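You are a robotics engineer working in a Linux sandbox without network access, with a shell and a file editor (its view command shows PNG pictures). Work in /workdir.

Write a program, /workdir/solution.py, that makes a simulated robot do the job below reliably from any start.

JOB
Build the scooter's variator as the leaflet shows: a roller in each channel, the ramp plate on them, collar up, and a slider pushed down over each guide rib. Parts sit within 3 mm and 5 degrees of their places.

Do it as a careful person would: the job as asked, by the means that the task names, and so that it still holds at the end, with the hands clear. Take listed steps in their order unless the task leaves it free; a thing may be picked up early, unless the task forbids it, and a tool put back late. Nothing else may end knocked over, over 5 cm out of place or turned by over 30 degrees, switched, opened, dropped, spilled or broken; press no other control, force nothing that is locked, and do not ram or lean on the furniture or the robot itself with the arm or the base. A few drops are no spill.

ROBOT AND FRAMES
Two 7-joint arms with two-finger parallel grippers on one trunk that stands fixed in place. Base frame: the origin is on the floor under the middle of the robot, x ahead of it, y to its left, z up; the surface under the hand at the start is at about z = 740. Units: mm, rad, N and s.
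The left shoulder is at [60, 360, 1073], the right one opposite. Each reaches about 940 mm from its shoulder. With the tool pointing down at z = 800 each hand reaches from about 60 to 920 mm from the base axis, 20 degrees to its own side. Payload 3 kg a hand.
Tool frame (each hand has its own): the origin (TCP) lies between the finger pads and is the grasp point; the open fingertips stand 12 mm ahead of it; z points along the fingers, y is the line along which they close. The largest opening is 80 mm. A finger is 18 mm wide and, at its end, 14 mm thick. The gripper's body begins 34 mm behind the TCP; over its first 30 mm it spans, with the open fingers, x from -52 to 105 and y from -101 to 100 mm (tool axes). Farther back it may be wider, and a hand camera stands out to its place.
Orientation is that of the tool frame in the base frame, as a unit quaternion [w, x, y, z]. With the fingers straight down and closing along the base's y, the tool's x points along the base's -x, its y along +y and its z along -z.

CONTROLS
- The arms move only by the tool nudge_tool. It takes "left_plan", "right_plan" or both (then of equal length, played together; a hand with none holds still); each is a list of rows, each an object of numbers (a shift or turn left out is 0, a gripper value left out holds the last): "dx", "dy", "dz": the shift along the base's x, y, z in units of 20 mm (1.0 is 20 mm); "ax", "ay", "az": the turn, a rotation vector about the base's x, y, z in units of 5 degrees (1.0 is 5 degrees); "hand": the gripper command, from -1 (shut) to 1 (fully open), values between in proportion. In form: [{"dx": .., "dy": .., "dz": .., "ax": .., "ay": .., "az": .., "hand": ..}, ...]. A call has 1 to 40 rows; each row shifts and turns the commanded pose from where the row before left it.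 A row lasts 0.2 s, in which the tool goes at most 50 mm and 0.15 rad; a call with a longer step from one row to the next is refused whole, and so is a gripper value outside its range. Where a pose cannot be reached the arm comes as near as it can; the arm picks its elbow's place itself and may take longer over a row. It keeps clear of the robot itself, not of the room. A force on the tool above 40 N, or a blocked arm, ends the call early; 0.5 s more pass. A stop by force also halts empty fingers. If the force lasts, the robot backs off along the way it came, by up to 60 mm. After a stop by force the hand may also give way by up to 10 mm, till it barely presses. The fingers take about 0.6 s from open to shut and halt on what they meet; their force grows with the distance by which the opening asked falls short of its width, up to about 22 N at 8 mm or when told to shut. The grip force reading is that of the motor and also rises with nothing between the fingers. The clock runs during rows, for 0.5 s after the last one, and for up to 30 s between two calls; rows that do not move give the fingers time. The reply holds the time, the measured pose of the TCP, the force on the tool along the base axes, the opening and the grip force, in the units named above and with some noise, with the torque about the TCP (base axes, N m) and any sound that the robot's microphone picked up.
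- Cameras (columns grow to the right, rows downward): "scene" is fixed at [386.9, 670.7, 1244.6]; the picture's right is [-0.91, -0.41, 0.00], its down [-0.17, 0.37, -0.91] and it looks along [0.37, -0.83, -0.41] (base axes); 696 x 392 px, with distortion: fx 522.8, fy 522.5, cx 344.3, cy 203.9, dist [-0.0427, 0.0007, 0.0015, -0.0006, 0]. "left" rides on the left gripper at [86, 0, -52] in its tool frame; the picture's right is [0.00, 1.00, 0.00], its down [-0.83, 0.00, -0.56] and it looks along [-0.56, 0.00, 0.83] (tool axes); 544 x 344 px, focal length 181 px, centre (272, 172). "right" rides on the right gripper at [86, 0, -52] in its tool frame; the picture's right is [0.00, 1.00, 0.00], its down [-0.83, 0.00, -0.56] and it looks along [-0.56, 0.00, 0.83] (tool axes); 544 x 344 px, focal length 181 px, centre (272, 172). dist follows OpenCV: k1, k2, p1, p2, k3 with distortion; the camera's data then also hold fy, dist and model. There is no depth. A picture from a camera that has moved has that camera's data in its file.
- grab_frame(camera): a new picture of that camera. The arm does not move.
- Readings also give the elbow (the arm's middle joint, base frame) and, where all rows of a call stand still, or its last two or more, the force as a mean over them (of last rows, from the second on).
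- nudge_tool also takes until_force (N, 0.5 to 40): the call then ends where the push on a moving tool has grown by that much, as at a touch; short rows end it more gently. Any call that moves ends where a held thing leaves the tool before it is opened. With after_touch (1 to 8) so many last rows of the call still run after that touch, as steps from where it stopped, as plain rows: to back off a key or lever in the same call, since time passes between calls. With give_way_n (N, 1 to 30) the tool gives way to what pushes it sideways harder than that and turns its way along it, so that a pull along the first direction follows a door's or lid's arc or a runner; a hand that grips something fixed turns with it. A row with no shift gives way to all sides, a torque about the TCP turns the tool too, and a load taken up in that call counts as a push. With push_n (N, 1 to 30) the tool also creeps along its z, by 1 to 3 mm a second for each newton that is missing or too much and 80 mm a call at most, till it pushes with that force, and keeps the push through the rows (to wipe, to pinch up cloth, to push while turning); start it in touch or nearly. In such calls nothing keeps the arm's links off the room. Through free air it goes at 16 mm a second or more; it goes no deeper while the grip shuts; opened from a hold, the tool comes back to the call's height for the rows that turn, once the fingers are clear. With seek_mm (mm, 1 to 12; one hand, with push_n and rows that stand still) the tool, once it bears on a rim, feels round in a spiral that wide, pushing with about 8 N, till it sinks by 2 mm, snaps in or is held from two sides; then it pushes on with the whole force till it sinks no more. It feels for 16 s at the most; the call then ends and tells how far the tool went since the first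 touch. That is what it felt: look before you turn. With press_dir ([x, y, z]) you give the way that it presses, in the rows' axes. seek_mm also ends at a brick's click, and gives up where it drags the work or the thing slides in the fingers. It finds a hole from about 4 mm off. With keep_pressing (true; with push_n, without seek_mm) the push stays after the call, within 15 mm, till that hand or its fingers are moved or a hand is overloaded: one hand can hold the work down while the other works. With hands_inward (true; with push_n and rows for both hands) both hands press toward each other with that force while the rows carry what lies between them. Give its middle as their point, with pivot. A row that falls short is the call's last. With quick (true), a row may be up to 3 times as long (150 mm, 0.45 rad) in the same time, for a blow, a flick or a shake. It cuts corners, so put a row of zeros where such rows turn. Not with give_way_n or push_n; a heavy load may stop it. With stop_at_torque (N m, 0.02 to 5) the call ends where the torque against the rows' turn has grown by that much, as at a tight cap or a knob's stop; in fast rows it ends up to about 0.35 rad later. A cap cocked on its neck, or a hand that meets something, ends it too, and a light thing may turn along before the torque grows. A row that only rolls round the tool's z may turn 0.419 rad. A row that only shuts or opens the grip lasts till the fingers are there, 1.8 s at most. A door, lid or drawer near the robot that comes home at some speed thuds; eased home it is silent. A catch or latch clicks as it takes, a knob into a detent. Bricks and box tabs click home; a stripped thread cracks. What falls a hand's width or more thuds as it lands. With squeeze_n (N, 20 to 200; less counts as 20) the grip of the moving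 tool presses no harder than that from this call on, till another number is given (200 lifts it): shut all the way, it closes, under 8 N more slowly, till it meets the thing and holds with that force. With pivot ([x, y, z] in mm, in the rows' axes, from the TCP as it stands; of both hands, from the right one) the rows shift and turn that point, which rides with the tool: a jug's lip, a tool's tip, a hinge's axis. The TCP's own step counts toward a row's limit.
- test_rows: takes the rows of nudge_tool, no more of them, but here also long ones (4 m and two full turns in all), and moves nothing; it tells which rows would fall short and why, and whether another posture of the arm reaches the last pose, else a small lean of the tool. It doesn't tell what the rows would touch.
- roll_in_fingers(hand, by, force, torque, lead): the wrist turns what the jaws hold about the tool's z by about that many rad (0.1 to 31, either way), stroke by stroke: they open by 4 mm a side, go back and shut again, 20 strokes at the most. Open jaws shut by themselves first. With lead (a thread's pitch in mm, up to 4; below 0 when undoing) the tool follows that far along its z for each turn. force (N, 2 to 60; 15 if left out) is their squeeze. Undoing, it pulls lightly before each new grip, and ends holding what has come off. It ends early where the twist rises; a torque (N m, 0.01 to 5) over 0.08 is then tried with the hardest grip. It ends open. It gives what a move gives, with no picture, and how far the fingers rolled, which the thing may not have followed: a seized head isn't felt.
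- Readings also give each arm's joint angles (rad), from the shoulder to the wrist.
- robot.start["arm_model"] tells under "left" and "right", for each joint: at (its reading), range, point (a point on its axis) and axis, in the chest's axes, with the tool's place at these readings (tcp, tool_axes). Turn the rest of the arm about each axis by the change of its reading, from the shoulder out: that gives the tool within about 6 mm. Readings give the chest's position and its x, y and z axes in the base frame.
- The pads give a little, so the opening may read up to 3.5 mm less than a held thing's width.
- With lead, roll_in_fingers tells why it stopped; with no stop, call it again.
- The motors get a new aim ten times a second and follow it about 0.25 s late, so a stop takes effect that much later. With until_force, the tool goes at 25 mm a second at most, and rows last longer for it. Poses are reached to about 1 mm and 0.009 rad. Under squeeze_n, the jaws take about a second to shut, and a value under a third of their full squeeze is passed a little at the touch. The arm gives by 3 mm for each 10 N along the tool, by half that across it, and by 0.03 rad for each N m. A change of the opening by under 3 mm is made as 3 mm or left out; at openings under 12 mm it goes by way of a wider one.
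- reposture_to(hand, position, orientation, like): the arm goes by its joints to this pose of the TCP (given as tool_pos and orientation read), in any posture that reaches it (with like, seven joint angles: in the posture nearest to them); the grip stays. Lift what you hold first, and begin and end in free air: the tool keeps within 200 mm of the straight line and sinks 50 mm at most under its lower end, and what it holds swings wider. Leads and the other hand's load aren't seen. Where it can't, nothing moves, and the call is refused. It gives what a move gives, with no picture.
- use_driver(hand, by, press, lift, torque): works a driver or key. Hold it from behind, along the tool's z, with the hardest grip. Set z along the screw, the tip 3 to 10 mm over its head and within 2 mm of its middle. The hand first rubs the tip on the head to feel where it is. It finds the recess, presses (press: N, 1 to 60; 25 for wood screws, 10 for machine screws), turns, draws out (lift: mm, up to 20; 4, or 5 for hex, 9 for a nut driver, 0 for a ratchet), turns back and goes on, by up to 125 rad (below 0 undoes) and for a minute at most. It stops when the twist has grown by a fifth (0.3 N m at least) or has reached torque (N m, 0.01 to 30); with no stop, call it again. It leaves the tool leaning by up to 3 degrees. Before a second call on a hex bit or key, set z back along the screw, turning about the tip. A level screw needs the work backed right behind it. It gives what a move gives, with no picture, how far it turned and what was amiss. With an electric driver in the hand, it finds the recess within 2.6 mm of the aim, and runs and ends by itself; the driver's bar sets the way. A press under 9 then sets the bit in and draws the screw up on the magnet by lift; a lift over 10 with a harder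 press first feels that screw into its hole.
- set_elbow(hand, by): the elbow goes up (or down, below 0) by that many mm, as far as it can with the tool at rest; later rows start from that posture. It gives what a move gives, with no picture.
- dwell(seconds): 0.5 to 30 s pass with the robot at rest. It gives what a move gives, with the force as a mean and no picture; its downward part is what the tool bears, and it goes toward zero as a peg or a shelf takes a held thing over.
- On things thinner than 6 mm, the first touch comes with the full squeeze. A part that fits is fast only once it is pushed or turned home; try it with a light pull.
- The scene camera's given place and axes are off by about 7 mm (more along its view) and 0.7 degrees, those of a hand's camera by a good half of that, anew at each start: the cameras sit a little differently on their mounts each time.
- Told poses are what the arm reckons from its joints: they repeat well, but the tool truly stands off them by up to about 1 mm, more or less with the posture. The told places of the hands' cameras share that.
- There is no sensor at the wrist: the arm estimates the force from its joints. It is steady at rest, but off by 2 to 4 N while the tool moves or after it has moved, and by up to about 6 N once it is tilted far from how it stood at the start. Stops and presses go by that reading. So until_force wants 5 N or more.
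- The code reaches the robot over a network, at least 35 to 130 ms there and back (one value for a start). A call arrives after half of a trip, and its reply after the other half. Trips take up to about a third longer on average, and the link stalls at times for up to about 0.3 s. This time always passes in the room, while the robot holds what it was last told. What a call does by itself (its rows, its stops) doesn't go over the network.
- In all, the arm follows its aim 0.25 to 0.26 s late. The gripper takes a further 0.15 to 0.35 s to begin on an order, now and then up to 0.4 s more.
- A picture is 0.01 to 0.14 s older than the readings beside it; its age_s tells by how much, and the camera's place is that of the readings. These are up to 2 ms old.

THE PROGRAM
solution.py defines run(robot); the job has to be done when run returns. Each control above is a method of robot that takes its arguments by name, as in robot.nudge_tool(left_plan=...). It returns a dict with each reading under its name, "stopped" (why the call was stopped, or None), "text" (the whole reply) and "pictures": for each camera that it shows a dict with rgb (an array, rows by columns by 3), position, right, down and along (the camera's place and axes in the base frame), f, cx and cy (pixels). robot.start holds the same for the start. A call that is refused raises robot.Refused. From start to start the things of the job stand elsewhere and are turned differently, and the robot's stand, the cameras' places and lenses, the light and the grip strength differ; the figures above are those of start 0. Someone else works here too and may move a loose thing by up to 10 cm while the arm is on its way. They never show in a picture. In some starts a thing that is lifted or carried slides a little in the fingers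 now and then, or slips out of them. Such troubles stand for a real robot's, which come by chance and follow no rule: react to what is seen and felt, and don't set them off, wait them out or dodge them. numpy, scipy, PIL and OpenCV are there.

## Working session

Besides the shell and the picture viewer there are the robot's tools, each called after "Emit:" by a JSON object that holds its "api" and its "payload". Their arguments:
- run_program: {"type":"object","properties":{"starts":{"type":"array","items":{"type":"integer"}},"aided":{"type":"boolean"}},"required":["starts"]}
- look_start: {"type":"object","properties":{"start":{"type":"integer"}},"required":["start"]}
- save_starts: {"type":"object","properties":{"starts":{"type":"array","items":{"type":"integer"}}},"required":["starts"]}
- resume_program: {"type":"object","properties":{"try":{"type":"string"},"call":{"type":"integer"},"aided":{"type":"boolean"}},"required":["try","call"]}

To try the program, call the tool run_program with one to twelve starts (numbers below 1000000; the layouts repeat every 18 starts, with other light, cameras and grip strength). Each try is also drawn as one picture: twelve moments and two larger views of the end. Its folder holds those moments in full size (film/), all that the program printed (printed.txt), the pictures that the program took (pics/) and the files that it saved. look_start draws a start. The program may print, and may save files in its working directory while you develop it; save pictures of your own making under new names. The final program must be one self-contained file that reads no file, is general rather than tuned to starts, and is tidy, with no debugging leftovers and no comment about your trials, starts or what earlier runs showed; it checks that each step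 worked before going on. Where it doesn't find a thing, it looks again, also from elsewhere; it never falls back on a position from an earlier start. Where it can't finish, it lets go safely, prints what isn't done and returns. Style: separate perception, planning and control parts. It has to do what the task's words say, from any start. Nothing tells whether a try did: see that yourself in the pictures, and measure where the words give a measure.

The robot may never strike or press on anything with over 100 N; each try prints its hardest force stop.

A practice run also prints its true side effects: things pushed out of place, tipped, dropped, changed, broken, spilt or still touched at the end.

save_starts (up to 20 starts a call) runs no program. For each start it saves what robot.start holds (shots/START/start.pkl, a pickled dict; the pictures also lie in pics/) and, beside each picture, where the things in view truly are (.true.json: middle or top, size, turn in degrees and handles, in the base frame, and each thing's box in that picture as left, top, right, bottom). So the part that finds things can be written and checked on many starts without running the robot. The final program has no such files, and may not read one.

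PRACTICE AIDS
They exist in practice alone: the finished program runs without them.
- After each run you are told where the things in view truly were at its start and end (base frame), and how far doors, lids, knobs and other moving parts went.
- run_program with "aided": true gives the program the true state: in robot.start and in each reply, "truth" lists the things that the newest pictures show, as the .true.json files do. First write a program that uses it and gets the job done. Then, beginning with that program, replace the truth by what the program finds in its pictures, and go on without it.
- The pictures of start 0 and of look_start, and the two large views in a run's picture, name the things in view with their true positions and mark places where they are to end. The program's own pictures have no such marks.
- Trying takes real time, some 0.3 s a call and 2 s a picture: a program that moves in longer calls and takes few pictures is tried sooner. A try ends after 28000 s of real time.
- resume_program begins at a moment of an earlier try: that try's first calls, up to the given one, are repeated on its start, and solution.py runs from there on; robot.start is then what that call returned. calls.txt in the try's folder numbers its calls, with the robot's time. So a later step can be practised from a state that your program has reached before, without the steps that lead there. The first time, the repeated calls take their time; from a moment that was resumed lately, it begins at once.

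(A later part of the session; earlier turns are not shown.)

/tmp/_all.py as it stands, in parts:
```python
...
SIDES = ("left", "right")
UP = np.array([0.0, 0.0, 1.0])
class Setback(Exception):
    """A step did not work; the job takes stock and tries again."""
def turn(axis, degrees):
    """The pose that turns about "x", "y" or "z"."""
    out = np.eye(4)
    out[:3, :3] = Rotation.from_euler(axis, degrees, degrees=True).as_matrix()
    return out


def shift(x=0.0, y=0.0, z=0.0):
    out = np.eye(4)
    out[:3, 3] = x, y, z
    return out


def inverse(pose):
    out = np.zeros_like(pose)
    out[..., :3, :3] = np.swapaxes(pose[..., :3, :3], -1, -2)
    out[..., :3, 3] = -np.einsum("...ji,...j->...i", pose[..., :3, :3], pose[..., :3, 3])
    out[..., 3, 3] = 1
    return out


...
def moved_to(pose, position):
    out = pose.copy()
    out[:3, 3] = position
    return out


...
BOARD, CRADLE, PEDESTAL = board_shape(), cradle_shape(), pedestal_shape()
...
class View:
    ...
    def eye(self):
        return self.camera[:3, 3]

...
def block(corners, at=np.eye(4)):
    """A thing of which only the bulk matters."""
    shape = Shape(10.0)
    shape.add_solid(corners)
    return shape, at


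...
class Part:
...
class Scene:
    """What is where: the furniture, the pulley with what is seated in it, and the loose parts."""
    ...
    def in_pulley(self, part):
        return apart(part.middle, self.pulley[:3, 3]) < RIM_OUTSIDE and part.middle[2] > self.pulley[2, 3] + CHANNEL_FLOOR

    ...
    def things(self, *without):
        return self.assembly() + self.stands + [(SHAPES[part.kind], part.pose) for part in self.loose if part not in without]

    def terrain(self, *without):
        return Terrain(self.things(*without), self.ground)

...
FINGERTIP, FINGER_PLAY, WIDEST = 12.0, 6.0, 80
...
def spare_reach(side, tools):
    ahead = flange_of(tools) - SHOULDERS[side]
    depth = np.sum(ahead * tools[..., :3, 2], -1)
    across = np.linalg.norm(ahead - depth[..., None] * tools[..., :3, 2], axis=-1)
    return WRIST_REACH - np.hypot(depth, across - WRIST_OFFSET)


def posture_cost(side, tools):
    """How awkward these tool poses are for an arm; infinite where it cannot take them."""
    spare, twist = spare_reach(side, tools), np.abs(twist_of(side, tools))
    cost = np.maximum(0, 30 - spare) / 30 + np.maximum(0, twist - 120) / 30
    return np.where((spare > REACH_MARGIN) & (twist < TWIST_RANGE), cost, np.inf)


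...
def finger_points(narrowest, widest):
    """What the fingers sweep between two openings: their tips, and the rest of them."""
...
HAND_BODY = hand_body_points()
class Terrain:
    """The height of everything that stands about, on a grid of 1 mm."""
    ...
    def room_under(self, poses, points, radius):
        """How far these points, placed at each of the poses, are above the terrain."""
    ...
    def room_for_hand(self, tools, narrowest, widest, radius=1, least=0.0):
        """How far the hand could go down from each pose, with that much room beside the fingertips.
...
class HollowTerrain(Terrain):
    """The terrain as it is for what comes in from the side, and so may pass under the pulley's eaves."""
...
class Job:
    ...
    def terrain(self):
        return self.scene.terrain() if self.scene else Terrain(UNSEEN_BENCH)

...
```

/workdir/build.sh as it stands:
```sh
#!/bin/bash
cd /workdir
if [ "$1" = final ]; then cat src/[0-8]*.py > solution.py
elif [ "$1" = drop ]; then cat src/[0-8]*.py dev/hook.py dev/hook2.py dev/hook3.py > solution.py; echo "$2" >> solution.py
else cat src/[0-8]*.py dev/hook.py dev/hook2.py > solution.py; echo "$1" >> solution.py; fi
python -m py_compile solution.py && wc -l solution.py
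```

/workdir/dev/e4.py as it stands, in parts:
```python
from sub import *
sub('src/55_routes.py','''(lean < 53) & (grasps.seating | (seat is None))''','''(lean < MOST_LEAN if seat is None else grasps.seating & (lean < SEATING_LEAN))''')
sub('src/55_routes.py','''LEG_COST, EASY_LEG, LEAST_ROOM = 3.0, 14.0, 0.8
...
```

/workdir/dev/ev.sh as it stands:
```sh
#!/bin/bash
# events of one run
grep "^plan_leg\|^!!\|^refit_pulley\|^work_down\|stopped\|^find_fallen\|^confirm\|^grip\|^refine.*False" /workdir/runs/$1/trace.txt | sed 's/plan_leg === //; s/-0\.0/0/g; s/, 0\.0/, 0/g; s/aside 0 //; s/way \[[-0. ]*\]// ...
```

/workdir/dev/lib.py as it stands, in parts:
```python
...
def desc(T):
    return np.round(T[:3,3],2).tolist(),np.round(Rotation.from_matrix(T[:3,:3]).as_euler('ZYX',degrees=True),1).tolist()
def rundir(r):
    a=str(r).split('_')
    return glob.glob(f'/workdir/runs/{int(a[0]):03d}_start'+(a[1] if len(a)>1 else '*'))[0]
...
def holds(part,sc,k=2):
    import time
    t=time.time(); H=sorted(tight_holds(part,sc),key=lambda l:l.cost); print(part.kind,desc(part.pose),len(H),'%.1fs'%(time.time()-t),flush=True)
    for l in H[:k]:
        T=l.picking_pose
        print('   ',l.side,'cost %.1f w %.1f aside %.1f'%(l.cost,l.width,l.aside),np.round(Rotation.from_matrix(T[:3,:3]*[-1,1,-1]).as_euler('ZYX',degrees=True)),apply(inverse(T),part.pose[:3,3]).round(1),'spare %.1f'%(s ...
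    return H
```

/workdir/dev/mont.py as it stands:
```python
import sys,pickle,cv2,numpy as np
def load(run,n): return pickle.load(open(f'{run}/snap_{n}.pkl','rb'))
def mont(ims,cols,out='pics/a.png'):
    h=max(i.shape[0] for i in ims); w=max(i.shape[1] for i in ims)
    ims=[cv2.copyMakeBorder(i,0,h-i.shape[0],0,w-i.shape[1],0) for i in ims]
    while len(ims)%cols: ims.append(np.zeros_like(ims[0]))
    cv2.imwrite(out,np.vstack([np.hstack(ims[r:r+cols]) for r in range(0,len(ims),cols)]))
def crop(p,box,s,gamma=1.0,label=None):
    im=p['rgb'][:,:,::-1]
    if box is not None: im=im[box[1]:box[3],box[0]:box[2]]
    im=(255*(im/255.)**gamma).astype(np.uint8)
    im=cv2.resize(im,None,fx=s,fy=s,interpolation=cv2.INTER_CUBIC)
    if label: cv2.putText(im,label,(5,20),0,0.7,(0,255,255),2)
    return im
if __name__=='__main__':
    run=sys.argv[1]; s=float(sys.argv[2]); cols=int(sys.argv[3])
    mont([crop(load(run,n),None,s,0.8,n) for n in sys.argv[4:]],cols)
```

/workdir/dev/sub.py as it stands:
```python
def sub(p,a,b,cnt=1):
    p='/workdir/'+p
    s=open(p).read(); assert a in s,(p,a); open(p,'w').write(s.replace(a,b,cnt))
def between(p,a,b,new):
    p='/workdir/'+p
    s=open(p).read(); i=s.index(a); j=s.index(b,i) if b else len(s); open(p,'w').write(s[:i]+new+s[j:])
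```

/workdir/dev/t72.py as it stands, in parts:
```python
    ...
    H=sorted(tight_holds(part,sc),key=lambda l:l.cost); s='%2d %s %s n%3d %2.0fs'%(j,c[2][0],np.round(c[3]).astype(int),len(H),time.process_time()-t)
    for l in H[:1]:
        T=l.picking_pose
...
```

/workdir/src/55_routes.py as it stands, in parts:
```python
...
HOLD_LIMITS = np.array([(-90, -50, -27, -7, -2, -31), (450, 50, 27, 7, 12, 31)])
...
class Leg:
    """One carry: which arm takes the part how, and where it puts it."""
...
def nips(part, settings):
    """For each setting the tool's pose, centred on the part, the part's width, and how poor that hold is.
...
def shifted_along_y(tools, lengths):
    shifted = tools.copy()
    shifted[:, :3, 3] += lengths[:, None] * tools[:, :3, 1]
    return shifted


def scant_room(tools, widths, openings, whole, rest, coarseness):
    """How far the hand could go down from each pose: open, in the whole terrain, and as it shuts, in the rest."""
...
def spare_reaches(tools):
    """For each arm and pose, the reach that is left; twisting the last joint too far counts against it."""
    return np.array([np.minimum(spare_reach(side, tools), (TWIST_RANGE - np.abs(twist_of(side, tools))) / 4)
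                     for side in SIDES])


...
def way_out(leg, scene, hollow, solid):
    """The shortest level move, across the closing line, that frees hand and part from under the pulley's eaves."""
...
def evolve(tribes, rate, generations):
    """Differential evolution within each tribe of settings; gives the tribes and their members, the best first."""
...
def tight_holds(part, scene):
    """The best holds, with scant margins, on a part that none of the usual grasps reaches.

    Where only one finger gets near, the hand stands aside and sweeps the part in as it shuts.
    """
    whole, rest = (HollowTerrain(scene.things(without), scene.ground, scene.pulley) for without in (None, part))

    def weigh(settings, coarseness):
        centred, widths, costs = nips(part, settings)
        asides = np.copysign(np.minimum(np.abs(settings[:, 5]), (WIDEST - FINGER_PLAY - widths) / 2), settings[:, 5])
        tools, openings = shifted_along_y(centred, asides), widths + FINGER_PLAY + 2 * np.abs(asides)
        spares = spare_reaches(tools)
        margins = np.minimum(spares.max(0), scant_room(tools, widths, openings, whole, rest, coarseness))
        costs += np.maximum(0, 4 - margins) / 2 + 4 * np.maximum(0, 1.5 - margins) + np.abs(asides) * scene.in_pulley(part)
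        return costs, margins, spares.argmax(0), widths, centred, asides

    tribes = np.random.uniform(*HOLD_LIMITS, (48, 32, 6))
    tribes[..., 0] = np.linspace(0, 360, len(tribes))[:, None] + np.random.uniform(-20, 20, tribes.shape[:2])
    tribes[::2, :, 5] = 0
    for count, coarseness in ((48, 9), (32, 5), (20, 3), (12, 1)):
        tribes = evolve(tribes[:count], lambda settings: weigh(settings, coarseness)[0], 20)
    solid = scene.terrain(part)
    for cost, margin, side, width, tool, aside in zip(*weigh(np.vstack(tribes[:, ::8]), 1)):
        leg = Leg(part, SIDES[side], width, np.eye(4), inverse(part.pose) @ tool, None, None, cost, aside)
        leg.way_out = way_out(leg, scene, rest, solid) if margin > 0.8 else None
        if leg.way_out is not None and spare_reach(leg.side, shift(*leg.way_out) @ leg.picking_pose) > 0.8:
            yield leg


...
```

```bash
cd /workdir; python - <<'EOF'
import sys; sys.path.insert(0,'dev')
from sub import *
R='src/55_routes.py'
sub(R,'(48, 32, 6)','(96, 40, 6)')
sub(R,'((48, 9), (32, 5), (20, 3), (12, 1))','((96, 9), (64, 5), (32, 3), (16, 1))')
sub(R,'coarseness)[0], 20)','coarseness)[0], 25)')
sub(R,'tribes[:, ::8]','tribes[:, ::13]')
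EOF
cd dev; sed -i 's/    for l in H\[:1\]:/    D=[]\n    for l in H:\n        if all(np.linalg.norm(rotation_between(l.picking_pose,m.picking_pose))>.3 or abs(l.aside-m.aside)>10 for m in D): D.append(l)\n    for l in D[:int(sys.argv[3])]:/' t72.py;  (timeout 570 python -u t72.py ../src "[9,9,9,10,10,19,19,2]" 3 > /tmp/a.txt 2>&1 &  timeout 570 python -u t72.py ../src "[12,12,12,25,25,20,22,8]" 3 > /tmp/b.txt 2>&1; wait); cat /tmp/a.txt /tmp/b.txt
```

```text
 9 s [860 -22 763] n 33  6s l c13.8 w19 as  0 [-15 -33 -27] in[ 5  2 15] sp2 way0 l c14.5 w19 as  2 [165  33  27] in[-5 -2 15] sp2 way0
 9 s [860 -22 763] n 41  6s l c14.5 w19 as  2 [165  33  27] in[-5 -2 15] sp2 way0 l c16.6 w20 as -5 [-17 -33 -27] in[ 5  2 17] sp2 way0
 9 s [860 -22 763] n 48  6s l c13.8 w19 as  0 [-15 -33 -27] in[ 5  2 15] sp2 way0 l c14.5 w19 as  2 [166  32  27] in[-5 -2 15] sp2 way0 l c21.8 w14 as 17 [ -5 -26 -12] in[ 2  1 21] sp4 way0
10 s [866 -10 760] n 49  6s l c10.5 w19 as -0 [177  29  16] in[-2  0 14] sp2 way0 l c14.0 w21 as -0 [ -9 -31 -18] in[ 5  0 14] sp2 way0
10 s [866 -10 760] n 35  6s l c10.5 w19 as  0 [177  29  16] in[-2  0 14] sp2 way0 l c12.6 w20 as-27 [-175   29    3] in[-3  0 11] sp2 way0 l c15.3 w20 as  1 [ -6 -29 -16] in[ 2  0 15] sp2 way0
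19 r [ 792 -163  803] n  6  6s r c11.7 w20 as  0 [119   1 -19] in[-5  0 15] sp106 way0 r c13.4 w20 as  0 [133 -29 -22] in[ 6  0 15] sp62 way0
19 r [ 792 -163  803] n  3  6s r c11.1 w20 as  0 [-64 -12  20] in[ 6  0 15] sp117 way0
 2 r [745 -43 803] n  1  6s r c40.5 w22 as 25 [131  -1  -5] in[ 1  0 11] sp89 way0
12 s [868  41 763] n  3  6s l c10.0 w16 as-29 [159  26   5] in[-4  0 10] sp2 way0
12 s [868  41 763] n 10  6s l c9.8 w16 as-29 [159  26   5] in[-4  0 10] sp2 way0
12 s [868  41 763] n  1  6s l c15.2 w15 as  2 [-33 -27 -15] in[-1  1 21] sp1 way0
25 s [879  52 761] n 20  6s l c8.2 w19 as-27 [162  26   0] in[ 0  0 10] sp3 way0
25 s [879  52 761] n  8  6s l c8.4 w19 as-21 [159  27   2] in[0 0 9] sp2 way0
20 s [828 -25 762] n 19  6s l c9.1 w15 as  0 [ 37   5 -25] in[ 2  1 14] sp2 way0
22 s [819 -32 762] n  4  6s l c9.7 w15 as  0 [ 73  50 -16] in[ 4  0 19] sp1 way28
 8 s [887 -46 762] n 18  6s r c5.8 w21 as  0 [-173   33   -3] in[ 0  0 10] sp4 way0 r c6.1 w21 as 10 [-173   33    1] in[0 0 9] sp4 way0
```

```bash
cd /workdir; python - <<'EOF'
import sys; sys.path.insert(0,'dev')
from sub import *
R='src/55_routes.py'
between(R,'    tribes = np.random.uniform(*HOLD_LIMITS','    solid = scene.terrain(part)','''    tribes = np.random.uniform(*HOLD_LIMITS, (96, 32, 6))
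    tribes[..., 0] = np.linspace(0, 360, len(tribes))[:, None] + np.random.uniform(-15, 15, tribes.shape[:2])
    tribes[::2, :, 5] = 0
    for count, coarseness in ((96, 5), (64, 3), (40, 2), (24, 1), (16, 1)):
        tribes[:, 4:] += np.random.normal(0, coarseness * np.array([2, 1.2, 1, 0.7, 0.7, 1]), tribes[:, 4:].shape)
        tribes = evolve(np.clip(tribes[:count], *HOLD_LIMITS), lambda settings: weigh(settings, coarseness)[0], 15)
''')
sub(R,'tribes[:, ::13]','tribes[:, ::8]')
EOF
cd dev; (timeout 570 python -u t72.py ../src "[9,9,9,10,10,19,19,19,2,2,0,1]" 3 > /tmp/a.txt 2>&1 &  timeout 570 python -u t72.py ../src "[12,12,12,25,25,20,22,8,27,27,3]" 3 > /tmp/b.txt 2>&1; wait); cat /tmp/a.txt /tmp/b.txt
```

```text
 9 s [860 -22 763] n 64  6s l c12.6 w16 as -6 [175  25  20] in[ 0 -1 18] sp2 way0 l c13.9 w20 as -0 [-15 -33 -27] in[ 5  2 15] sp2 way0
 9 s [860 -22 763] n 64  6s l c13.4 w15 as -7 [175  25  19] in[ 0 -1 19] sp2 way0 l c14.0 w19 as -0 [-16 -33 -26] in[ 5  2 16] sp2 way0 l c14.7 w20 as  2 [165  33  27] in[-5 -2 16] sp2 way0
 9 s [860 -22 763] n 64  6s l c13.1 w16 as -6 [175  25  21] in[ 0 -1 19] sp3 way0 l c14.0 w20 as  0 [-15 -33 -27] in[ 5  2 16] sp2 way0
10 s [866 -10 760] n 60  6s l c10.6 w19 as  0 [177  29  16] in[-2  0 14] sp2 way0
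10 s [866 -10 760] n 48  6s l c10.6 w19 as  0 [177  29  15] in[-2  0 14] sp2 way0
19 r [ 792 -163  803] n 64  6s r c9.3 w22 as  0 [145   1   0] in[2 0 8] sp51 way0 r c9.5 w22 as -0 [-35  10   0] in[-4  0  9] sp25 way0 r c9.6 w22 as  0 [145 -16   0] in[5 0 8] sp9 way0
19 r [ 792 -163  803] n 64  6s r c9.3 w22 as -0 [-34   0   0] in[-2  0  9] sp49 way0 r c9.5 w22 as -0 [145 -10   0] in[4 0 8] sp24 way0 r c10.5 w20 as  0 [-69  -9  18] in[ 7  0 13] sp108 way0
19 r [ 792 -163  803] n 64  6s r c9.2 w22 as  0 [148   0   0] in[3 0 8] sp48 way0 r c9.5 w22 as -0 [-35  10   0] in[-4  0  8] sp25 way0
 2 r [745 -43 803] n 64  6s r c9.2 w22 as  0 [165   0   0] in[-3  0  8] sp49 way0 r c9.2 w22 as  0 [-15   0   0] in[3 0 8] sp49 way0
 2 r [745 -43 803] n 64  6s r c9.2 w22 as  0 [-17   0   0] in[3 0 8] sp48 way0 r c9.3 w22 as -0 [165  11   0] in[-4  0  9] sp75 way0
 0 r [745 -64 802] n 64  6s r c9.9 w22 as  0 [ 23 -10   0] in[5 0 9] sp90 way0 l c9.9 w22 as -0 [-157   11    0] in[-5  0  9] sp18 way0 l c12.0 w20 as -0 [-11   6 -18] in[-6  0 15] sp7 way0
 1 r [770 -23 803] n 64  6s r c9.6 w22 as  0 [85  0  0] in[-2  0  9] sp20 way0 l c10.1 w22 as  0 [-94  -2   0] in[3 0 9] sp2 way0
12 s [868  41 763] n 16  6s l c9.9 w16 as-29 [159  26   5] in[-4  0 10] sp2 way0
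12 s [868  41 763] n 16  6s l c9.9 w16 as-29 [159  26   5] in[-4  0 10] sp2 way0 l c12.1 w15 as-18 [154  26   9] in[-1 -1 14] sp1 way0
12 s [868  41 763] n  8  6s l c9.9 w16 as-29 [159  26   5] in[-4  0 10] sp2 way0
25 s [879  52 761] n 64  6s l c8.1 w19 as-26 [161  29   1] in[-3  0  9] sp4 way0 l c9.2 w19 as-11 [156  28   7] in[-2  0 12] sp2 way0
25 s [879  52 761] n 64  6s l c8.1 w19 as-26 [161  28   0] in[-3  0  9] sp4 way0
20 s [828 -25 762] n 19  6s l c9.4 w15 as -0 [ 38   4 -24] in[ 4  1 14] sp2 way0 l c13.4 w16 as -1 [-144   -7   27] in[-2 -1 17] sp5 way0
22 s [819 -32 762] n 64  7s l c10.0 w15 as -0 [ 72  49 -16] in[ 4  0 20] sp2 way28
 8 s [887 -46 762] n 64  6s r c5.5 w21 as  7 [-175   34    0] in[0 0 9] sp4 way0 r c5.8 w21 as -7 [  9 -33   0] in[0 0 9] sp4 way0
27 r [791 -37 802] n 64  6s r c8.8 w22 as  0 [37  0  0] in[-1  0  8] sp7 way0 r c8.9 w22 as -0 [-146    0    0] in[2 0 8] sp8 way0
27 r [791 -37 802] n 64  6s r c8.7 w22 as -0 [37  0  0] in[-1  0  8] sp6 way0 r c8.9 w22 as  0 [-145    0    0] in[2 0 8] sp8 way0
 3 r [798 -10 764] n 64  6s l c4.6 w15 as -4 [-101  -34    2] in[ 0  0 10] sp4 way22
```

```bash
cd /workdir; python - <<'EOF'
import sys; sys.path.insert(0,'dev')
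from sub import *
R='src/55_routes.py'
between(R,'        for leg in sorted(tight_holds(part, scene)','    raise Setback(f"there is no way','''        for leg in sorted(tight_holds(part, scene), key=lambda leg: leg.cost + np.random.uniform(0, 0.5)):
            for place in places:
                target = moved_to(part.pose, place + depth * UP)
                tools = (target @ leg.grasp)[None]
                room = terrain.room_for_hand(tools, leg.width, leg.width + FINGER_PLAY, 2, least=-3)[0]
                if np.isfinite(posture_cost(leg.side, tools)) and room > -3:
                    leg.target = shift(z=max(0, -room)) @ target
                    return leg
''')
EOF
./build.sh drop "MOST_IN_A_ROW=8; DROPS=dict()"
```

```text
2195 solution.py
```

Emit:
{"api": "resume_program", "payload": {"try": "035_start119", "call": 453, "aided": true}}

```text
start 119: the program ran to its end; ended at 1264 s after 142 calls; force stops 0; side effects: none; picture: runs/036_start119/film.png
truly, at the start (base frame, mm): roller weight middle [799.0, 155.0, 768.0], turned -90.0 degrees; roller weight middle [799.0, 100.0, 768.0], turned -90.0 degrees; roller weight middle [799.0, 45.0, 768.0], turned -90.0 degrees; roller weight middle [719.0, 155.0, 768.0], turned -90.0 degrees; roller weight middle [719.0, 100.0, 768.0], turned -90.0 degrees; roller weight middle [719.0, 45.0, 768.0], turned -90.0 degrees; ramp plate middle [804.0, -215.0, 771.0], turned -50.0 degrees; guide slider middle [628.0, -40.0, 762.0], turned 155.0 degrees; guide slider middle [860.0, -20.0, 762.0], turned -97.0 degrees; guide slider middle [639.0, -173.0, 762.0], turned -102.0 degrees; variator pulley middle [769.0, -50.0, 799.0], turned -90.0 degrees; variator board middle [744.0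, -50.0, 780.0], turned -90.0 degrees
truly, at the end (base frame, mm): ramp plate middle [770.0, -50.0, 814.0], turned -90.0 degrees; guide slider middle [731.0, -50.0, 810.0], turned -180.0 degrees; guide slider middle [788.0, -16.0, 810.0], turned 60.0 degrees; guide slider middle [788.0, -82.0, 810.0], turned -60.0 degrees
The variator is built.
calls 142 real 341 cpu 57
```

```bash
cd /workdir; dev/ev.sh 036_start119 200; grep -n -A14 "^plan_leg" runs/036_start119/trace.txt | head -40 | cut -c1-200
```

```text
refit_pulley True ([769.3, -50.3, 754.3], [60.9, 0, 0]) sup 0.53 (2.9s)
slider left w20 aside -0 from ([860.2, -20.7, 763.1], [-97.3, 0, 0]) seat None cost 12.3 lean 37->37 target [669. -10. 764.]  (13.6s)
confirm True ([859.3, -19.7, 763.1], [-98.1, 0, 0]) sup 0.57 
grip found ([859.3, -19.7, 763.1], [-98.1, 0, 0]) held ([6.4, 1.6, 16.4], [-99.6, -32.0, 150.7]) plan [4.8, 1.6, 15.0] 
slider right w17 from ([674.6, -3.7, 761.2], [-120.0, -90.0, 0]) seat None cost 26.5 lean -0->0 target [616. -10. 760.]  (6.6s)
confirm True ([673.7, -3.0, 761.2], [-119.2, -90.0, 0]) sup 0.76 
grip found ([673.7, -3.0, 761.2], [-119.2, -90.0, 0]) held ([0.5, 0, 9.5], [90.0, 90.0, 0]) plan [0.0, 0, 8.7] 
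slider left w17 from ([616.2, -8.9, 761.1], [30.8, -90.0, 0]) seat None cost 21.2 lean -45->45 target [616. -10. 763.]  (6.4s)
confirm True ([615.5, -8.7, 761.1], [28.7, -90.0, 0]) sup 0.46 
grip found ([615.5, -8.7, 761.1], [28.7, -90.0, 0]) held ([-1.2, 0, 11.1], [0.0, 45.0, 180.0]) plan [-1.0, 0, 11.8] 
slider right w17 from ([617.2, -10.6, 762.8], [-179.9, 0, 0]) seat 0 cost 6.1 lean 8->8 target [788. -17. 811.]  
confirm True ([617.7, -10.6, 762.9], [-179.1, 0, 0]) sup 0.76 
grip found ([617.7, -10.6, 762.9], [-179.1, 0, 0]) held ([0.0, 0, 14.4], [180.0, -7.5, 180.0]) plan [0.6, 0, 14.2] 
refit_pulley True ([769.7, -49.9, 754.5], [61.0, 0, 0]) sup 0.68 (2.1s)
work_down True [-0.   0.  -0.4] 
refit_pulley True ([769.5, -49.8, 754.5], [60.3, 0, 0]) sup 0.68 (3.9s)
49:plan_leg === slider left w20 aside -0 from ([860.2, -20.7, 763.1], [-97.3, -0.0, 0.0]) seat None cost 12.3 lean 37->37 target [669. -10. 764.] way [ 0. -0.  0.] (13.6s)
50-  #48 t1056.6 l n40 d[84.3, -32.5, -30.3] [26.1]  -> [845.0, -17.8, 831.7] F[-2.0, 0.4, 0.0] gap 26.3 0.1 j3 0.5  
51-  #49 t1057.5 l n2 d[12.5, 3.4, -4.8]   -> [856.6, -14.2, 827.4] F[-3.0, -1.3, 0.3] gap 26.3 0.0 j3 0.5  
52-  #50 t1059.3 l n6 d[1.4, -0.2, -24.9]  {'until_force': 10} -> [858.7, -14.0, 802.3] F[-1.7, -0.8, 0.8] gap 26.3 0.1 j3 0.5  
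53-  #52 look left [858.8 -14.1 802.4] roll -17 lean 37 gap 26.3
54-confirm True ([859.3, -19.7, 763.1], [-98.1, 0.0, -0.0]) sup 0.57 
55-  #53 t1061.7 l n3 d[-1.6, 0.6, -10.8]  {'until_force': 8} -> [857.3, -14.4, 791.5] F[-1.1, -1.2, 0.9] gap 26.3 0.0 j3 0.5  
56-  #54 t1062.7 l n2 d[-0.1, 0.6, -0.0]  {'until_force': 8} -> [856.9, -13.6, 791.6] F[-0.9, -1.1, 0.2] gap 26.3 0.1 j3 0.5  
57-  #55 t1064.4 l n6 d[0.0, 0.0, -14.0]  {'until_force': 8} -> [857.0, -13.5, 778.3] F[-2.0, 0.2, 3.0] gap 26.1 0.1 j3 0.5  
58-  #56 t1066.0 l n3 d[0.0, 0.0, 0.0] [0.0]  -> [857.8, -13.2, 779.5] F[-1.9, 0.5, 4.4] gap 11.2 38.5 j3 0.5  
59-grip found ([859.3, -19.7, 763.1], [-98.1, 0.0, -0.0]) held ([6.4, 1.6, 16.4], [-99.6, -32.0, 150.7]) plan [4.8, 1.6, 15.0] 
60-  #57 t1067.9 l n7 d[0.0, 0.0, 15.0]  {'until_force': 7} -> [857.2, -13.0, 792.0] F[-2.5, -0.9, 0.8] gap 11.3 38.8 j3 0.5  
61-  #58 t1072.4 l n19 d[-189.2, 9.9, 4.1]   -> [668.1, -4.3, 796.3] F[-2.1, -1.7, 0.7] gap 11.3 39.3 j3 0.7  
62-  #59 t1073.6 l n3 d[-0.1, 1.2, -7.2]  {'until_force': 8} -> [668.3, -2.6, 789.1] F[-1.7, -2.1, 0.5] gap 11.3 38.8 j3 0.7  
63-  #60 t1074.5 l n2 d[-0.2, -0.3, 0.0]  {'until_force': 8} -> [668.4, -2.6, 789.2] F[-1.9, -2.1, 0.3] gap 11.3 38.2 j3 0.7  
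--
75:plan_leg === slider right w17 aside 0 from ([674.6, -3.7, 761.2], [-120.0, -90.0, 0.0]) seat None cost 26.5 lean -0->0 target [616. -10. 760.] way [0. 0. 0.] (6.6s)
76-  #72 t1108.6 l n22 d[-231.7, 374.6, 268.8]   -> [440.5, 300.5, 1059.2] F[-0.4, -1.7, -1.1] gap 80.0 0.1 j3 0.3  
77-  #73 t1114.2 r n21 d[234.6, 296.3, -266.1] [23.0]  -> [675.3, -3.3, 794.6] F[0.3, -0.7, -1.0] gap 23.4 0.0 j3 0.2  
78-  #75 look right [675.   -3.5 795.2] roll -30 lean -0 gap 23.4
79-confirm True ([673.7, -3.0, 761.2], [-119.2, -90.0, 0.0]) sup 0.76 
80-  #76 t1116.6 r n3 d[-1.6, 0.3, -10.7]  {'until_force': 8} -> [674.1, -3.2, 784.9] F[0.3, -0.8, -0.8] gap 23.4 0.1 j3 0.2  
81-  #77 t1118.3 r n6 d[0.0, 0.0, -14.0]  {'until_force': 8} -> [674.0, -3.6, 770.7] F[1.5, 0.0, 0.0] gap 23.4 0.1 j3 0.2  
82-  #78 t1119.9 r n3 d[0.0, 0.0, 0.0] [0.0]  -> [673.9, -3.7, 770.7] F[1.4, 0.0, 0.0] gap 16.5 39.5 j3 0.2  
83-grip found ([673.7, -3.0, 761.2], [-119.2, -90.0, 0.0]) held ([0.5, -0.0, 9.5], [90.0, 90.0, 0.0]) plan [0.0, -0.0, 8.7] 
84-  #79 t1121.8 r n7 d[0.0, 0.0, 15.0]  {'until_force': 7} -> [673.8, -3.5, 785.8] F[1.1, -0.3, -0.8] gap 16.5 38.8 j3 0.2  
85-  #80 t1127.5 r n25 d[-57.7, -5.8, -0.7]   -> [616.6, -9.4, 784.8] F[1.3, 0.1, -0.4] gap 16.5 39.0 j3 0.6  
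86-  #81 t1128.7 r n3 d[-0.5, 0.1, -6.7]  {'until_force': 8} -> [616.2, -9.3, 778.4] F[-0.6, -0.5, -0.3] gap 16.5 39.0 j3 0.6  
87-  #82 t1131.2 r n10 d[0.0, 0.0, -8.0]  {'until_force': 6} -> [616.3, -9.5, 770.5] F[-0.5, -0.4, -0.5] gap 16.5 38.7 j3 0.6  
88-  #83 t1132.6 r n3 d[0.0, 0.0, 0.0] [23.0]  -> [616.3, -9.5, 770.5] F[-0.5, -0.4, -0.6] gap 22.5 0.1 j3 0.6  
89-  #84 t1134.6 r n7 d[0.0, 0.0, 30.0]   -> [616.5, -9.7, 800.6] F[0.1, -0.2, -0.3] gap 22.5 0.1 j3 0.6  
--
96:plan_leg === slider left w17 aside 0 from ([616.2, -8.9, 761.1], [30.8, -90.0, 0.0]) seat None cost 21.2 lean -45->45 target [616. -10. 763.] way [0. 0. 0.] (6.4s)
97-  #91 t1154.8 r n25 d[-119.2, -319.7, 272.5]   -> [439.8, -300.0, 1059.7] F[0.0, 0.0, -0.6] gap 79.8 0.1 j3 0.6  
98-** reposture #92 right [0.059, -0.49, 0.093, 2.59, 0.045, 1.047, 0.122] None
99-  #93 t1165.5 l n39 d[169.1, -313.3, -264.1] [23.0]  -> [608.6, -13.5, 793.2] F[-0.7, -0.5, -0.9] gap 23.0 0.0 j3 0.3  
100-  #94 t1166.5 l n2 d[1.0, 0.7, 1.9]  {'until_force': 10} -> [609.4, -12.6, 795.7] F[-0.5, -1.7, -1.4] gap 23.0 0.1 j3 0.3  
101-  #96 look left [609.4 -12.6 795.6] roll -149 lean -45 gap 23.0
102-confirm True ([615.5, -8.7, 761.1], [28.7, -90.0, 0.0]) sup 0.46 
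103-  #97 t1168.9 l n3 d[-0.6, 0.2, -11.5]  {'until_force': 8} -> [609.2, -12.2, 784.1] F[0.0, -1.1, 0.5] gap 23.0 0.1 j3 0.3  
```

Emit:
{"api": "resume_program", "payload": {"try": "035_start124", "call": 340, "aided": true}}

```text
start 124: the program ran to its end; ended at 752 s after 44 calls; force stops 0; side effects: none; picture: runs/037_start124/film.png
truly, at the start (base frame, mm): roller weight middle [799.0, 255.0, 768.0], turned -90.0 degrees; roller weight middle [799.0, 200.0, 768.0], turned -90.0 degrees; roller weight middle [799.0, 145.0, 768.0], turned -90.0 degrees; roller weight middle [719.0, 255.0, 768.0], turned -90.0 degrees; roller weight middle [719.0, 200.0, 768.0], turned -90.0 degrees; roller weight middle [719.0, 145.0, 768.0], turned -90.0 degrees; ramp plate middle [804.0, -115.0, 771.0], turned -50.0 degrees; guide slider middle [869.0, 42.0, 762.0], turned -125.0 degrees; guide slider middle [825.0, -207.0, 762.0], turned 69.0 degrees; guide slider middle [599.0, -55.0, 762.0], turned -27.0 degrees; variator pulley middle [769.0, 50.0, 799.0], turned -90.0 degrees; variator board middle [744.0, 50.0, 780.0], turned -90.0 degrees
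truly, at the end (base frame, mm): ramp plate middle [769.0, 50.0, 814.0], turned -93.0 degrees; guide slider middle [869.0, 42.0, 762.0], turned -125.0 degrees; guide slider middle [731.0, 51.0, 810.0], turned 178.0 degrees; guide slider middle [790.0, 82.0, 810.0], turned 58.0 degrees
gave up: there is no way to take hold of the slider
Not done; these are not in their places: 1 of 3 slider(s).
calls 44 real 101 cpu 25
```

```bash
cd /workdir; ls runs/037_start124 | grep state; grep "refine\|find_loose" runs/037_start124/trace.txt | cut -c1-150; cd dev; cat > t73.py <<'EOF'
from lib import *
import t72
C=pickle.load(open('tight.pkl','rb'))
def load(case):
    c,board,pulley,H,seated,loose,k,stands=case
    sc=Scene.__new__(Scene); sc.board,sc.pulley,sc.seated=board,pulley,seated
    sc.ground=Terrain([]); h=H.astype(np.float32); 
    for z in (board[2,3],board[2,3]-14): h[np.abs(h-z)<0.6]=z
    sc.ground.heights=h
    sc.loose=[Part(*p) for p in loose]; sc.stands=[(CRADLE,p) if isinstance(s,str) else block(s,p) for s,p in stands]
    return c,sc,sc.loose[k]
EOF
sed -i '2d' t73.py; cat > t74.py <<'EOF'
from t73 import *
c,sc,part=load(C[34])
st=pickle.load(open(sorted(glob.glob(rundir('37_124')+'/state_*.pkl'))[0],'rb'))
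sc.pulley=st['pulley']; sc.seated=st['seated']; sc.loose=[Part(*p) for p in st['loose']]; part=sc.loose[0]
print(desc(sc.pulley),desc(sc.board),desc(st['board']),[desc(p.pose) for p in sc.loose])
_e=evolve
def evolve(t,rate,g):
    r=_e(t,rate,g); print(rate(r[:6,0]).round(1),r[0,0].round(1),r[3,0].round(1)); return r
import lib; lib.evolve=evolve
for k in range(3): holds(part,sc,3)
EOF
timeout 500 python -u t74.py
```

```text
state_043.pkl
find_loose [('s', [868, 42, 764], 0)] (1.6s)
refine slider True ([868.8, 41.6, 763.5], [-125.7, -0.0, -0.0]) 
([768.96, 49.47, 754.27], [57.6, -0.0, -0.0]) ([744.14, 49.58, 754.38], [-90.0, -0.0, 0.0]) ([744.3, 49.51, 754.41], [-90.0, -0.0, 0.0]) [([868.75, 41.6, 763.49], [-125.7, -0.0, -0.0])]
[ 8.2  8.3  8.8  9.7 10.  10. ] [333.3 -32.2 -24.8  -4.6   4.9  -0.5] [334.3 -32.3 -23.3  -3.9   4.4   2.7]
[8.4 8.5 8.5 8.6 8.7 9. ] [ 3.332e+02 -3.090e+01 -2.380e+01 -4.000e+00  4.800e+00  1.000e-01] [ 3.335e+02 -3.200e+01 -2.490e+01 -5.000e+00  5.900e+00  1.000e-01]
[8.2 8.2 8.3 8.3 8.3 8.3] [333.1 -30.4 -23.7  -3.9   6.3  -0.4] [334.1 -30.8 -24.6  -4.5   5.6  -0. ]
[8.5 8.6 8.6 8.7 8.7 8.7] [331.3 -30.8 -22.3  -4.6   5.9  -0.7] [333.6 -30.9 -24.4  -4.6   5.2   0.4]
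[8.4 8.4 8.5 8.5 8.5 8.6] [331.3 -31.  -22.1  -5.    5.8  -0. ] [ 3.321e+02 -3.110e+01 -2.310e+01 -5.000e+00  6.100e+00  3.000e-01]
slider ([868.75, 41.6, 763.49], [-125.7, -0.0, -0.0]) 12 5.8s
    left cost 9.0 w 16.0 aside -29.0 [159.  26.   5.] [-3.7 28.7  9.5] spare 2.3 [ 0. -0. -0.]
    left cost 9.0 w 15.9 aside -28.7 [159.  26.   5.] [-3.8 28.3  9.7] spare 2.5 [ 0. -0. -0.]
    left cost 9.1 w 16.0 aside -29.0 [159.  26.   5.] [-3.7 28.7  9.8] spare 2.5 [ 0. -0. -0.]
[ 8.3  8.6 10.1 10.4 10.5 10.6] [329.6 -29.6 -19.4  -1.6   6.6  -2.1] [328.5 -31.3 -18.3  -1.3   2.   -0. ]
[8.6 8.6 9.1 9.2 9.2 9.3] [ 3.343e+02 -3.220e+01 -2.550e+01 -4.600e+00  6.100e+00 -3.000e-01] [ 3.374e+02 -3.290e+01 -2.680e+01 -4.100e+00  4.000e+00 -1.000e-01]
[8.2 8.3 8.4 8.4 8.4 8.4] [334.  -30.7 -24.5  -4.3   6.3  -0. ] [ 3.348e+02 -3.100e+01 -2.560e+01 -4.200e+00  6.000e+00 -1.000e-01]
[8.4 8.5 8.6 8.6 8.6 8.6] [332.7 -31.1 -23.6  -4.9   5.7   0. ] [332.6 -31.3 -23.6  -4.9   5.8   0.4]
[8.4 8.4 8.4 8.4 8.4 8.5] [ 3.312e+02 -3.080e+01 -2.190e+01 -4.800e+00  6.000e+00 -2.000e-01] [332.6 -31.1 -23.5  -4.9   5.8   0. ]
slider ([868.75, 41.6, 763.49], [-125.7, -0.0, -0.0]) 8 5.7s
    left cost 9.0 w 15.9 aside -28.7 [159.  26.   5.] [-3.7 28.3  9.2] spare 2.1 [ 0. -0. -0.]
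    left cost 9.1 w 16.0 aside -29.0 [159.  26.   5.] [-3.8 28.7  9.3] spare 2.2 [ 0. -0. -0.]
    left cost 9.1 w 16.0 aside -29.0 [159.  26.   5.] [-3.7 28.7  9.7] spare 2.5 [ 0. -0. -0.]
[ 9.4  9.5  9.7 10.9 11.1 12.3] [331.  -29.6 -20.1   0.5   4.3   0.6] [329.5 -33.1 -17.3  -3.1   2.3   1.2]
[8.3 9.2 9.3 9.5 9.6 9.9] [333.5 -31.1 -24.5  -4.5   5.4   0. ] [331.6 -31.1 -23.7  -2.6   3.9  -0.8]
[6.5 7.  8.1 8.2 8.3 8.3] [148.8  22.6  -0.3   5.4   5.1   0.3] [ 3.335e+02 -3.060e+01 -2.400e+01 -3.800e+00  6.000e+00 -1.000e-01]
[8.4 8.6 8.7 8.8 9.1 9.1] [331.4 -30.9 -22.4  -4.8   6.1  -0.5] [333.9 -30.9 -25.5  -4.2   5.5  -0. ]
[8.4 8.5 8.5 8.5 8.5 8.6] [ 3.319e+02 -3.100e+01 -2.300e+01 -4.700e+00  6.200e+00 -3.000e-01] [ 3.337e+02 -3.100e+01 -2.490e+01 -4.400e+00  5.700e+00  1.000e-01]
slider ([868.75, 41.6, 763.49], [-125.7, -0.0, -0.0]) 16 5.6s
    left cost 9.0 w 16.0 aside -29.0 [159.  26.   5.] [-3.7 28.7  9.5] spare 2.3 [ 0. -0. -0.]
    left cost 9.1 w 16.0 aside -29.0 [159.  26.   4.] [-3.7 28.7  9.8] spare 2.5 [ 0. -0. -0.]
    left cost 9.1 w 16.0 aside -29.0 [159.  26.   5.] [-3.7 28.7  9.4] spare 2.2 [ 0. -0. -0.]
```

```bash
cd /workdir; python - <<'EOF'
import sys; sys.path.insert(0,'dev')
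from sub import *
R='src/55_routes.py'
between(R,'def scant_room(','def spare_reaches','''def finger_room(tools, widths, openings, whole, rest, coarseness):
    """How far the fingers could go down from each pose: open, in the whole terrain, and as they shut, in the rest."""
    tip, upper = (points[:len(points) // 2:coarseness] for points in finger_points(0, 0))
    rooms = []
    for hands in (tools, tools @ turn("z", 180)):
        rooms.append(whole.room_under(shifted_along_y(hands, openings / 2), np.vstack([tip, upper]), 0) + 1.2)
        rooms += [rest.room_under(shifted_along_y(hands, gaps / 2), tip[::2], 1) + 2
                  for gaps in (widths, (widths + openings) / 2)]
    return np.min(rooms, 0)


''')
between(R,'    whole, rest = (HollowTerrain','def first_fetching_leg','''    whole, rest = (HollowTerrain(scene.things(without), scene.ground, scene.pulley) for without in (None, part))
    solid = scene.terrain(part)

    def weigh(settings, coarseness):
        centred, widths, costs = nips(part, settings)
        asides = np.copysign(np.minimum(np.abs(settings[:, 5]), (WIDEST - FINGER_PLAY - widths) / 2), settings[:, 5])
        tools, openings = shifted_along_y(centred, asides), widths + FINGER_PLAY + 2 * np.abs(asides)
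        spares = spare_reaches(tools)
        margins = np.min([spares.max(0), solid.room_under(tools, HAND_BODY[::coarseness], 1),
                          finger_room(tools, widths, openings, whole, rest, coarseness)], 0)
        costs += np.maximum(0, 4 - margins) / 2 + 4 * np.maximum(0, 1.5 - margins) + np.abs(asides) * scene.in_pulley(part)
        return costs, margins, spares.argmax(0), widths, centred, asides

    tribes = np.random.uniform(*HOLD_LIMITS, (96, 32, 6))
    tribes[..., 0] = np.linspace(0, 360, len(tribes))[:, None] + np.random.uniform(-15, 15, tribes.shape[:2])
    tribes[::2, :, 5] = 0
    for count, coarseness in ((96, 5), (64, 3), (40, 2), (24, 1), (16, 1)):
        tribes[:count, 4:] += np.random.normal(0, coarseness * np.array([2, 1.2, 1, 0.7, 0.7, 1]), tribes[:count, 4:].shape)
        tribes[:count] = evolve(np.clip(tribes[:count], *HOLD_LIMITS), lambda settings: weigh(settings, coarseness)[0], 15)
    for cost, margin, side, width, tool, aside in zip(*weigh(np.vstack(tribes[:, :8:4]), 1)):
        leg = Leg(part, SIDES[side], width, np.eye(4), inverse(part.pose) @ tool, None, None, cost, aside)
        leg.way_out = way_out(leg, scene, rest, solid) if margin > 0.8 else None
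        if leg.way_out is not None and spare_reach(leg.side, shift(*leg.way_out) @ leg.picking_pose) > 0.8:
            yield leg


''')
EOF
cd dev; sed -i 's/print(rate(r\[:6,0\]).*; return r/return r/' t74.py; (timeout 500 python -u t74.py > /tmp/a.txt 2>&1; timeout 570 python -u t72.py ../src "[9,9,10,19,2,0]" 3 >> /tmp/a.txt 2>&1 )&  timeout 570 python -u t72.py ../src "[12,12,12,25,20,21,22,8,27,3,4,5]" 3 > /tmp/b.txt 2>&1; wait; cat /tmp/a.txt /tmp/b.txt
```

```text
([768.96, 49.47, 754.27], [57.6, -0.0, -0.0]) ([744.14, 49.58, 754.38], [-90.0, -0.0, 0.0]) ([744.3, 49.51, 754.41], [-90.0, -0.0, 0.0]) [([868.75, 41.6, 763.49], [-125.7, -0.0, -0.0])]
slider ([868.75, 41.6, 763.49], [-125.7, -0.0, -0.0]) 57 4.3s
    left cost 9.0 w 15.9 aside -28.7 [159.  26.   5.] [-3.7 28.4  9.3] spare 2.1 [ 0. -0. -0.]
    left cost 9.0 w 16.0 aside -28.8 [159.  26.   5.] [-3.8 28.5  9.6] spare 2.4 [ 0. -0. -0.]
    left cost 9.1 w 15.9 aside -29.0 [159.  26.   5.] [-3.7 28.7  9.5] spare 2.3 [ 0. -0. -0.]
slider ([868.75, 41.6, 763.49], [-125.7, -0.0, -0.0]) 56 4.1s
    left cost 9.0 w 16.0 aside -29.0 [159.  26.   5.] [-3.7 28.7  9.9] spare 2.7 [ 0. -0. -0.]
    left cost 9.0 w 15.9 aside -28.9 [159.  26.   5.] [-3.7 28.6  9.6] spare 2.3 [ 0. -0. -0.]
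    left cost 9.1 w 16.0 aside -29.0 [159.  26.   5.] [-3.7 28.7  9.9] spare 2.6 [ 0. -0. -0.]
slider ([868.75, 41.6, 763.49], [-125.7, -0.0, -0.0]) 54 4.1s
    left cost 9.0 w 16.0 aside -29.0 [159.  26.   5.] [-3.7 28.7  9.6] spare 2.4 [ 0. -0. -0.]
    left cost 9.1 w 15.9 aside -28.8 [159.  26.   5.] [-3.7 28.5  9.6] spare 2.3 [ 0. -0. -0.]
    left cost 9.1 w 16.0 aside -29.0 [159.  26.   5.] [-3.8 28.7  9.5] spare 2.4 [ 0. -0. -0.]
 9 s [860 -22 763] n 57  4s l c14.0 w19 as -0 [-15 -33 -27] in[ 5  2 16] sp2 way0 l c14.5 w19 as  2 [166  32  27] in[-5 -2 15] sp2 way0 l c15.5 w15 as-10 [174  25  17] in[-1 -1 19] sp2 way0
 9 s [860 -22 763] n 52  4s l c14.0 w20 as -0 [-17 -34 -27] in[ 5  2 16] sp2 way0 l c14.1 w15 as -8 [175  26  19] in[-1 -1 19] sp3 way0 l c14.5 w19 as  2 [166  33  27] in[-5 -2 15] sp2 way0
10 s [866 -10 760] n 84  4s l c10.6 w19 as -0 [177  29  16] in[-2  0 14] sp2 way0 l c14.0 w21 as -0 [ -9 -31 -18] in[ 5  0 14] sp2 way0 l c17.4 w19 as 16 [ -3 -29  -8] in[ 2  0 16] sp2 way0
19 r [ 792 -163  803] n100  4s r c9.3 w22 as  0 [148   0   0] in[3 0 8] sp49 way0 r c9.3 w22 as -0 [-32   0   0] in[-3  0  9] sp50 way0 r c10.5 w20 as -0 [-69  -7  17] in[ 7  0 13] sp106 way0
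 2 r [745 -43 803] n 93  4s r c9.3 w22 as -0 [163   0   0] in[-3  0  9] sp48 way0 l c9.4 w22 as  0 [-15 -10   0] in[4 0 9] sp41 way0 r c16.1 w20 as  0 [94  2  9] in[ 6  0 19] sp15 way0
 0 r [745 -64 802] n 82  4s r c9.8 w22 as -0 [ 23 -11   0] in[5 0 9] sp91 way0 l c9.9 w22 as  0 [-157   10    0] in[-5  0  9] sp17 way0 l c12.0 w20 as -0 [-12   7 -19] in[-6  0 15] sp3 way0
12 s [868  41 763] n 50  4s l c9.9 w16 as-29 [159  26   5] in[-4  0 10] sp2 way0 l c12.0 w15 as-18 [154  26   8] in[-1 -1 14] sp1 way0 l c13.7 w15 as  2 [-34 -27 -13] in[ 0  1 21] sp2 way0
12 s [868  41 763] n 48  4s l c9.9 w16 as-29 [159  26   5] in[-4  0 10] sp2 way0 l c11.9 w15 as-18 [154  26   9] in[-1 -1 14] sp2 way0 l c13.2 w16 as  4 [-32 -30 -18] in[ 1  1 20] sp2 way0
12 s [868  41 763] n 50  4s l c9.9 w16 as-29 [159  26   5] in[-4  0 10] sp2 way0 l c11.8 w15 as-18 [154  26   9] in[-1 -1 14] sp2 way0 l c13.1 w16 as  4 [-30 -30 -21] in[ 1  1 19] sp2 way0
25 s [879  52 761] n 58  4s l c8.1 w19 as-23 [160  29   1] in[-3  0  8] sp3 way0 l c9.6 w19 as-13 [157  28   5] in[-2  0 12] sp2 way0 l c11.6 w19 as 17 [-25 -29  -7] in[ 2  0 13] sp2 way0
20 s [828 -25 762] n 25  4s l c9.4 w15 as -0 [ 38   4 -24] in[ 4  1 14] sp2 way0 l c12.1 w16 as -1 [-146   -7   27] in[-2 -1 17] sp2 way0 l c16.0 w21 as  0 [ 56  34 -27] in[-4  2 16] sp1 way22
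21 s [810  -3 763] n139  4s l c6.2 w18 as  0 [ 52   3 -12] in[ 2 -1 11] sp4 way0 l c6.7 w18 as  0 [-130   -9   13] in[ 0  1 11] sp3 way0 l c7.0 w21 as -1 [-89 -30   0] in[0 0 6] sp3 way22
22 s [819 -32 762] n 34  4s l c9.9 w15 as  0 [ 72  50 -16] in[ 4  0 20] sp2 way28
 8 s [887 -46 762] n108  5s r c5.5 w21 as  7 [-175   34    0] in[0 0 9] sp4 way0 r c5.8 w21 as -8 [  9 -33   1] in[0 0 9] sp4 way0 r c6.4 w21 as-18 [  6 -33   0] in[0 0 9] sp6 way0
27 r [791 -37 802] n 84  4s r c8.8 w22 as -0 [37  0  0] in[-1  0  8] sp7 way0 r c8.9 w22 as -0 [-146    0    0] in[2 0 8] sp9 way0 r c11.0 w22 as -0 [ 37 -18   0] in[ 0  0 10] sp64 way0
 3 r [798 -10 764] n116  5s l c4.6 w14 as -5 [-101  -34    1] in[ 0  0 10] sp4 way22 l c4.8 w14 as  0 [82 41  0] in[0 0 9] sp2 way22 l c6.0 w15 as  6 [-103  -35    5] in[-1  0 10] sp2 way22
 4 r [752  -9 764] n107  5s r c3.6 w14 as  0 [125  37   0] in[0 0 9] sp27 way22 l c3.7 w14 as -1 [-55 -34   0] in[0 0 9] sp95 way22 l c6.8 w15 as-14 [-52 -27  -5] in[-3  0 11] sp90 way22
 5 r [676  28 762] n163  5s l c3.5 w17 as  0 [-82   0   0] in[0 0 8] sp100 way0 l c3.5 w17 as -0 [-173    0    0] in[0 0 8] sp100 way0 r c3.5 w17 as -0 [98  0  0] in[0 0 8] sp73 way0
```

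```bash
cd /workdir; ./build.sh drop "MOST_IN_A_ROW=8; DROPS=dict()"
```

```text
2196 solution.py
```

Emit:
{"api": "resume_program", "payload": {"try": "035_start124", "call": 340, "aided": true}}

```text
start 124: the program ran to its end; ended at 945 s after 130 calls; force stops 0; side effects: none; picture: runs/038_start124/film.png
truly, at the start (base frame, mm): roller weight middle [799.0, 255.0, 768.0], turned -90.0 degrees; roller weight middle [799.0, 200.0, 768.0], turned -90.0 degrees; roller weight middle [799.0, 145.0, 768.0], turned -90.0 degrees; roller weight middle [719.0, 255.0, 768.0], turned -90.0 degrees; roller weight middle [719.0, 200.0, 768.0], turned -90.0 degrees; roller weight middle [719.0, 145.0, 768.0], turned -90.0 degrees; ramp plate middle [804.0, -115.0, 771.0], turned -50.0 degrees; guide slider middle [869.0, 42.0, 762.0], turned -125.0 degrees; guide slider middle [825.0, -207.0, 762.0], turned 69.0 degrees; guide slider middle [599.0, -55.0, 762.0], turned -27.0 degrees; variator pulley middle [769.0, 50.0, 799.0], turned -90.0 degrees; variator board middle [744.0, 50.0, 780.0], turned -90.0 degrees
truly, at the end (base frame, mm): ramp plate middle [769.0, 50.0, 814.0], turned -92.0 degrees; guide slider middle [787.0, 16.0, 810.0], turned -61.0 degrees; guide slider middle [731.0, 51.0, 810.0], turned 178.0 degrees; guide slider middle [789.0, 83.0, 810.0], turned 58.0 degrees
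The variator is built.
calls 130 real 483 cpu 51
```

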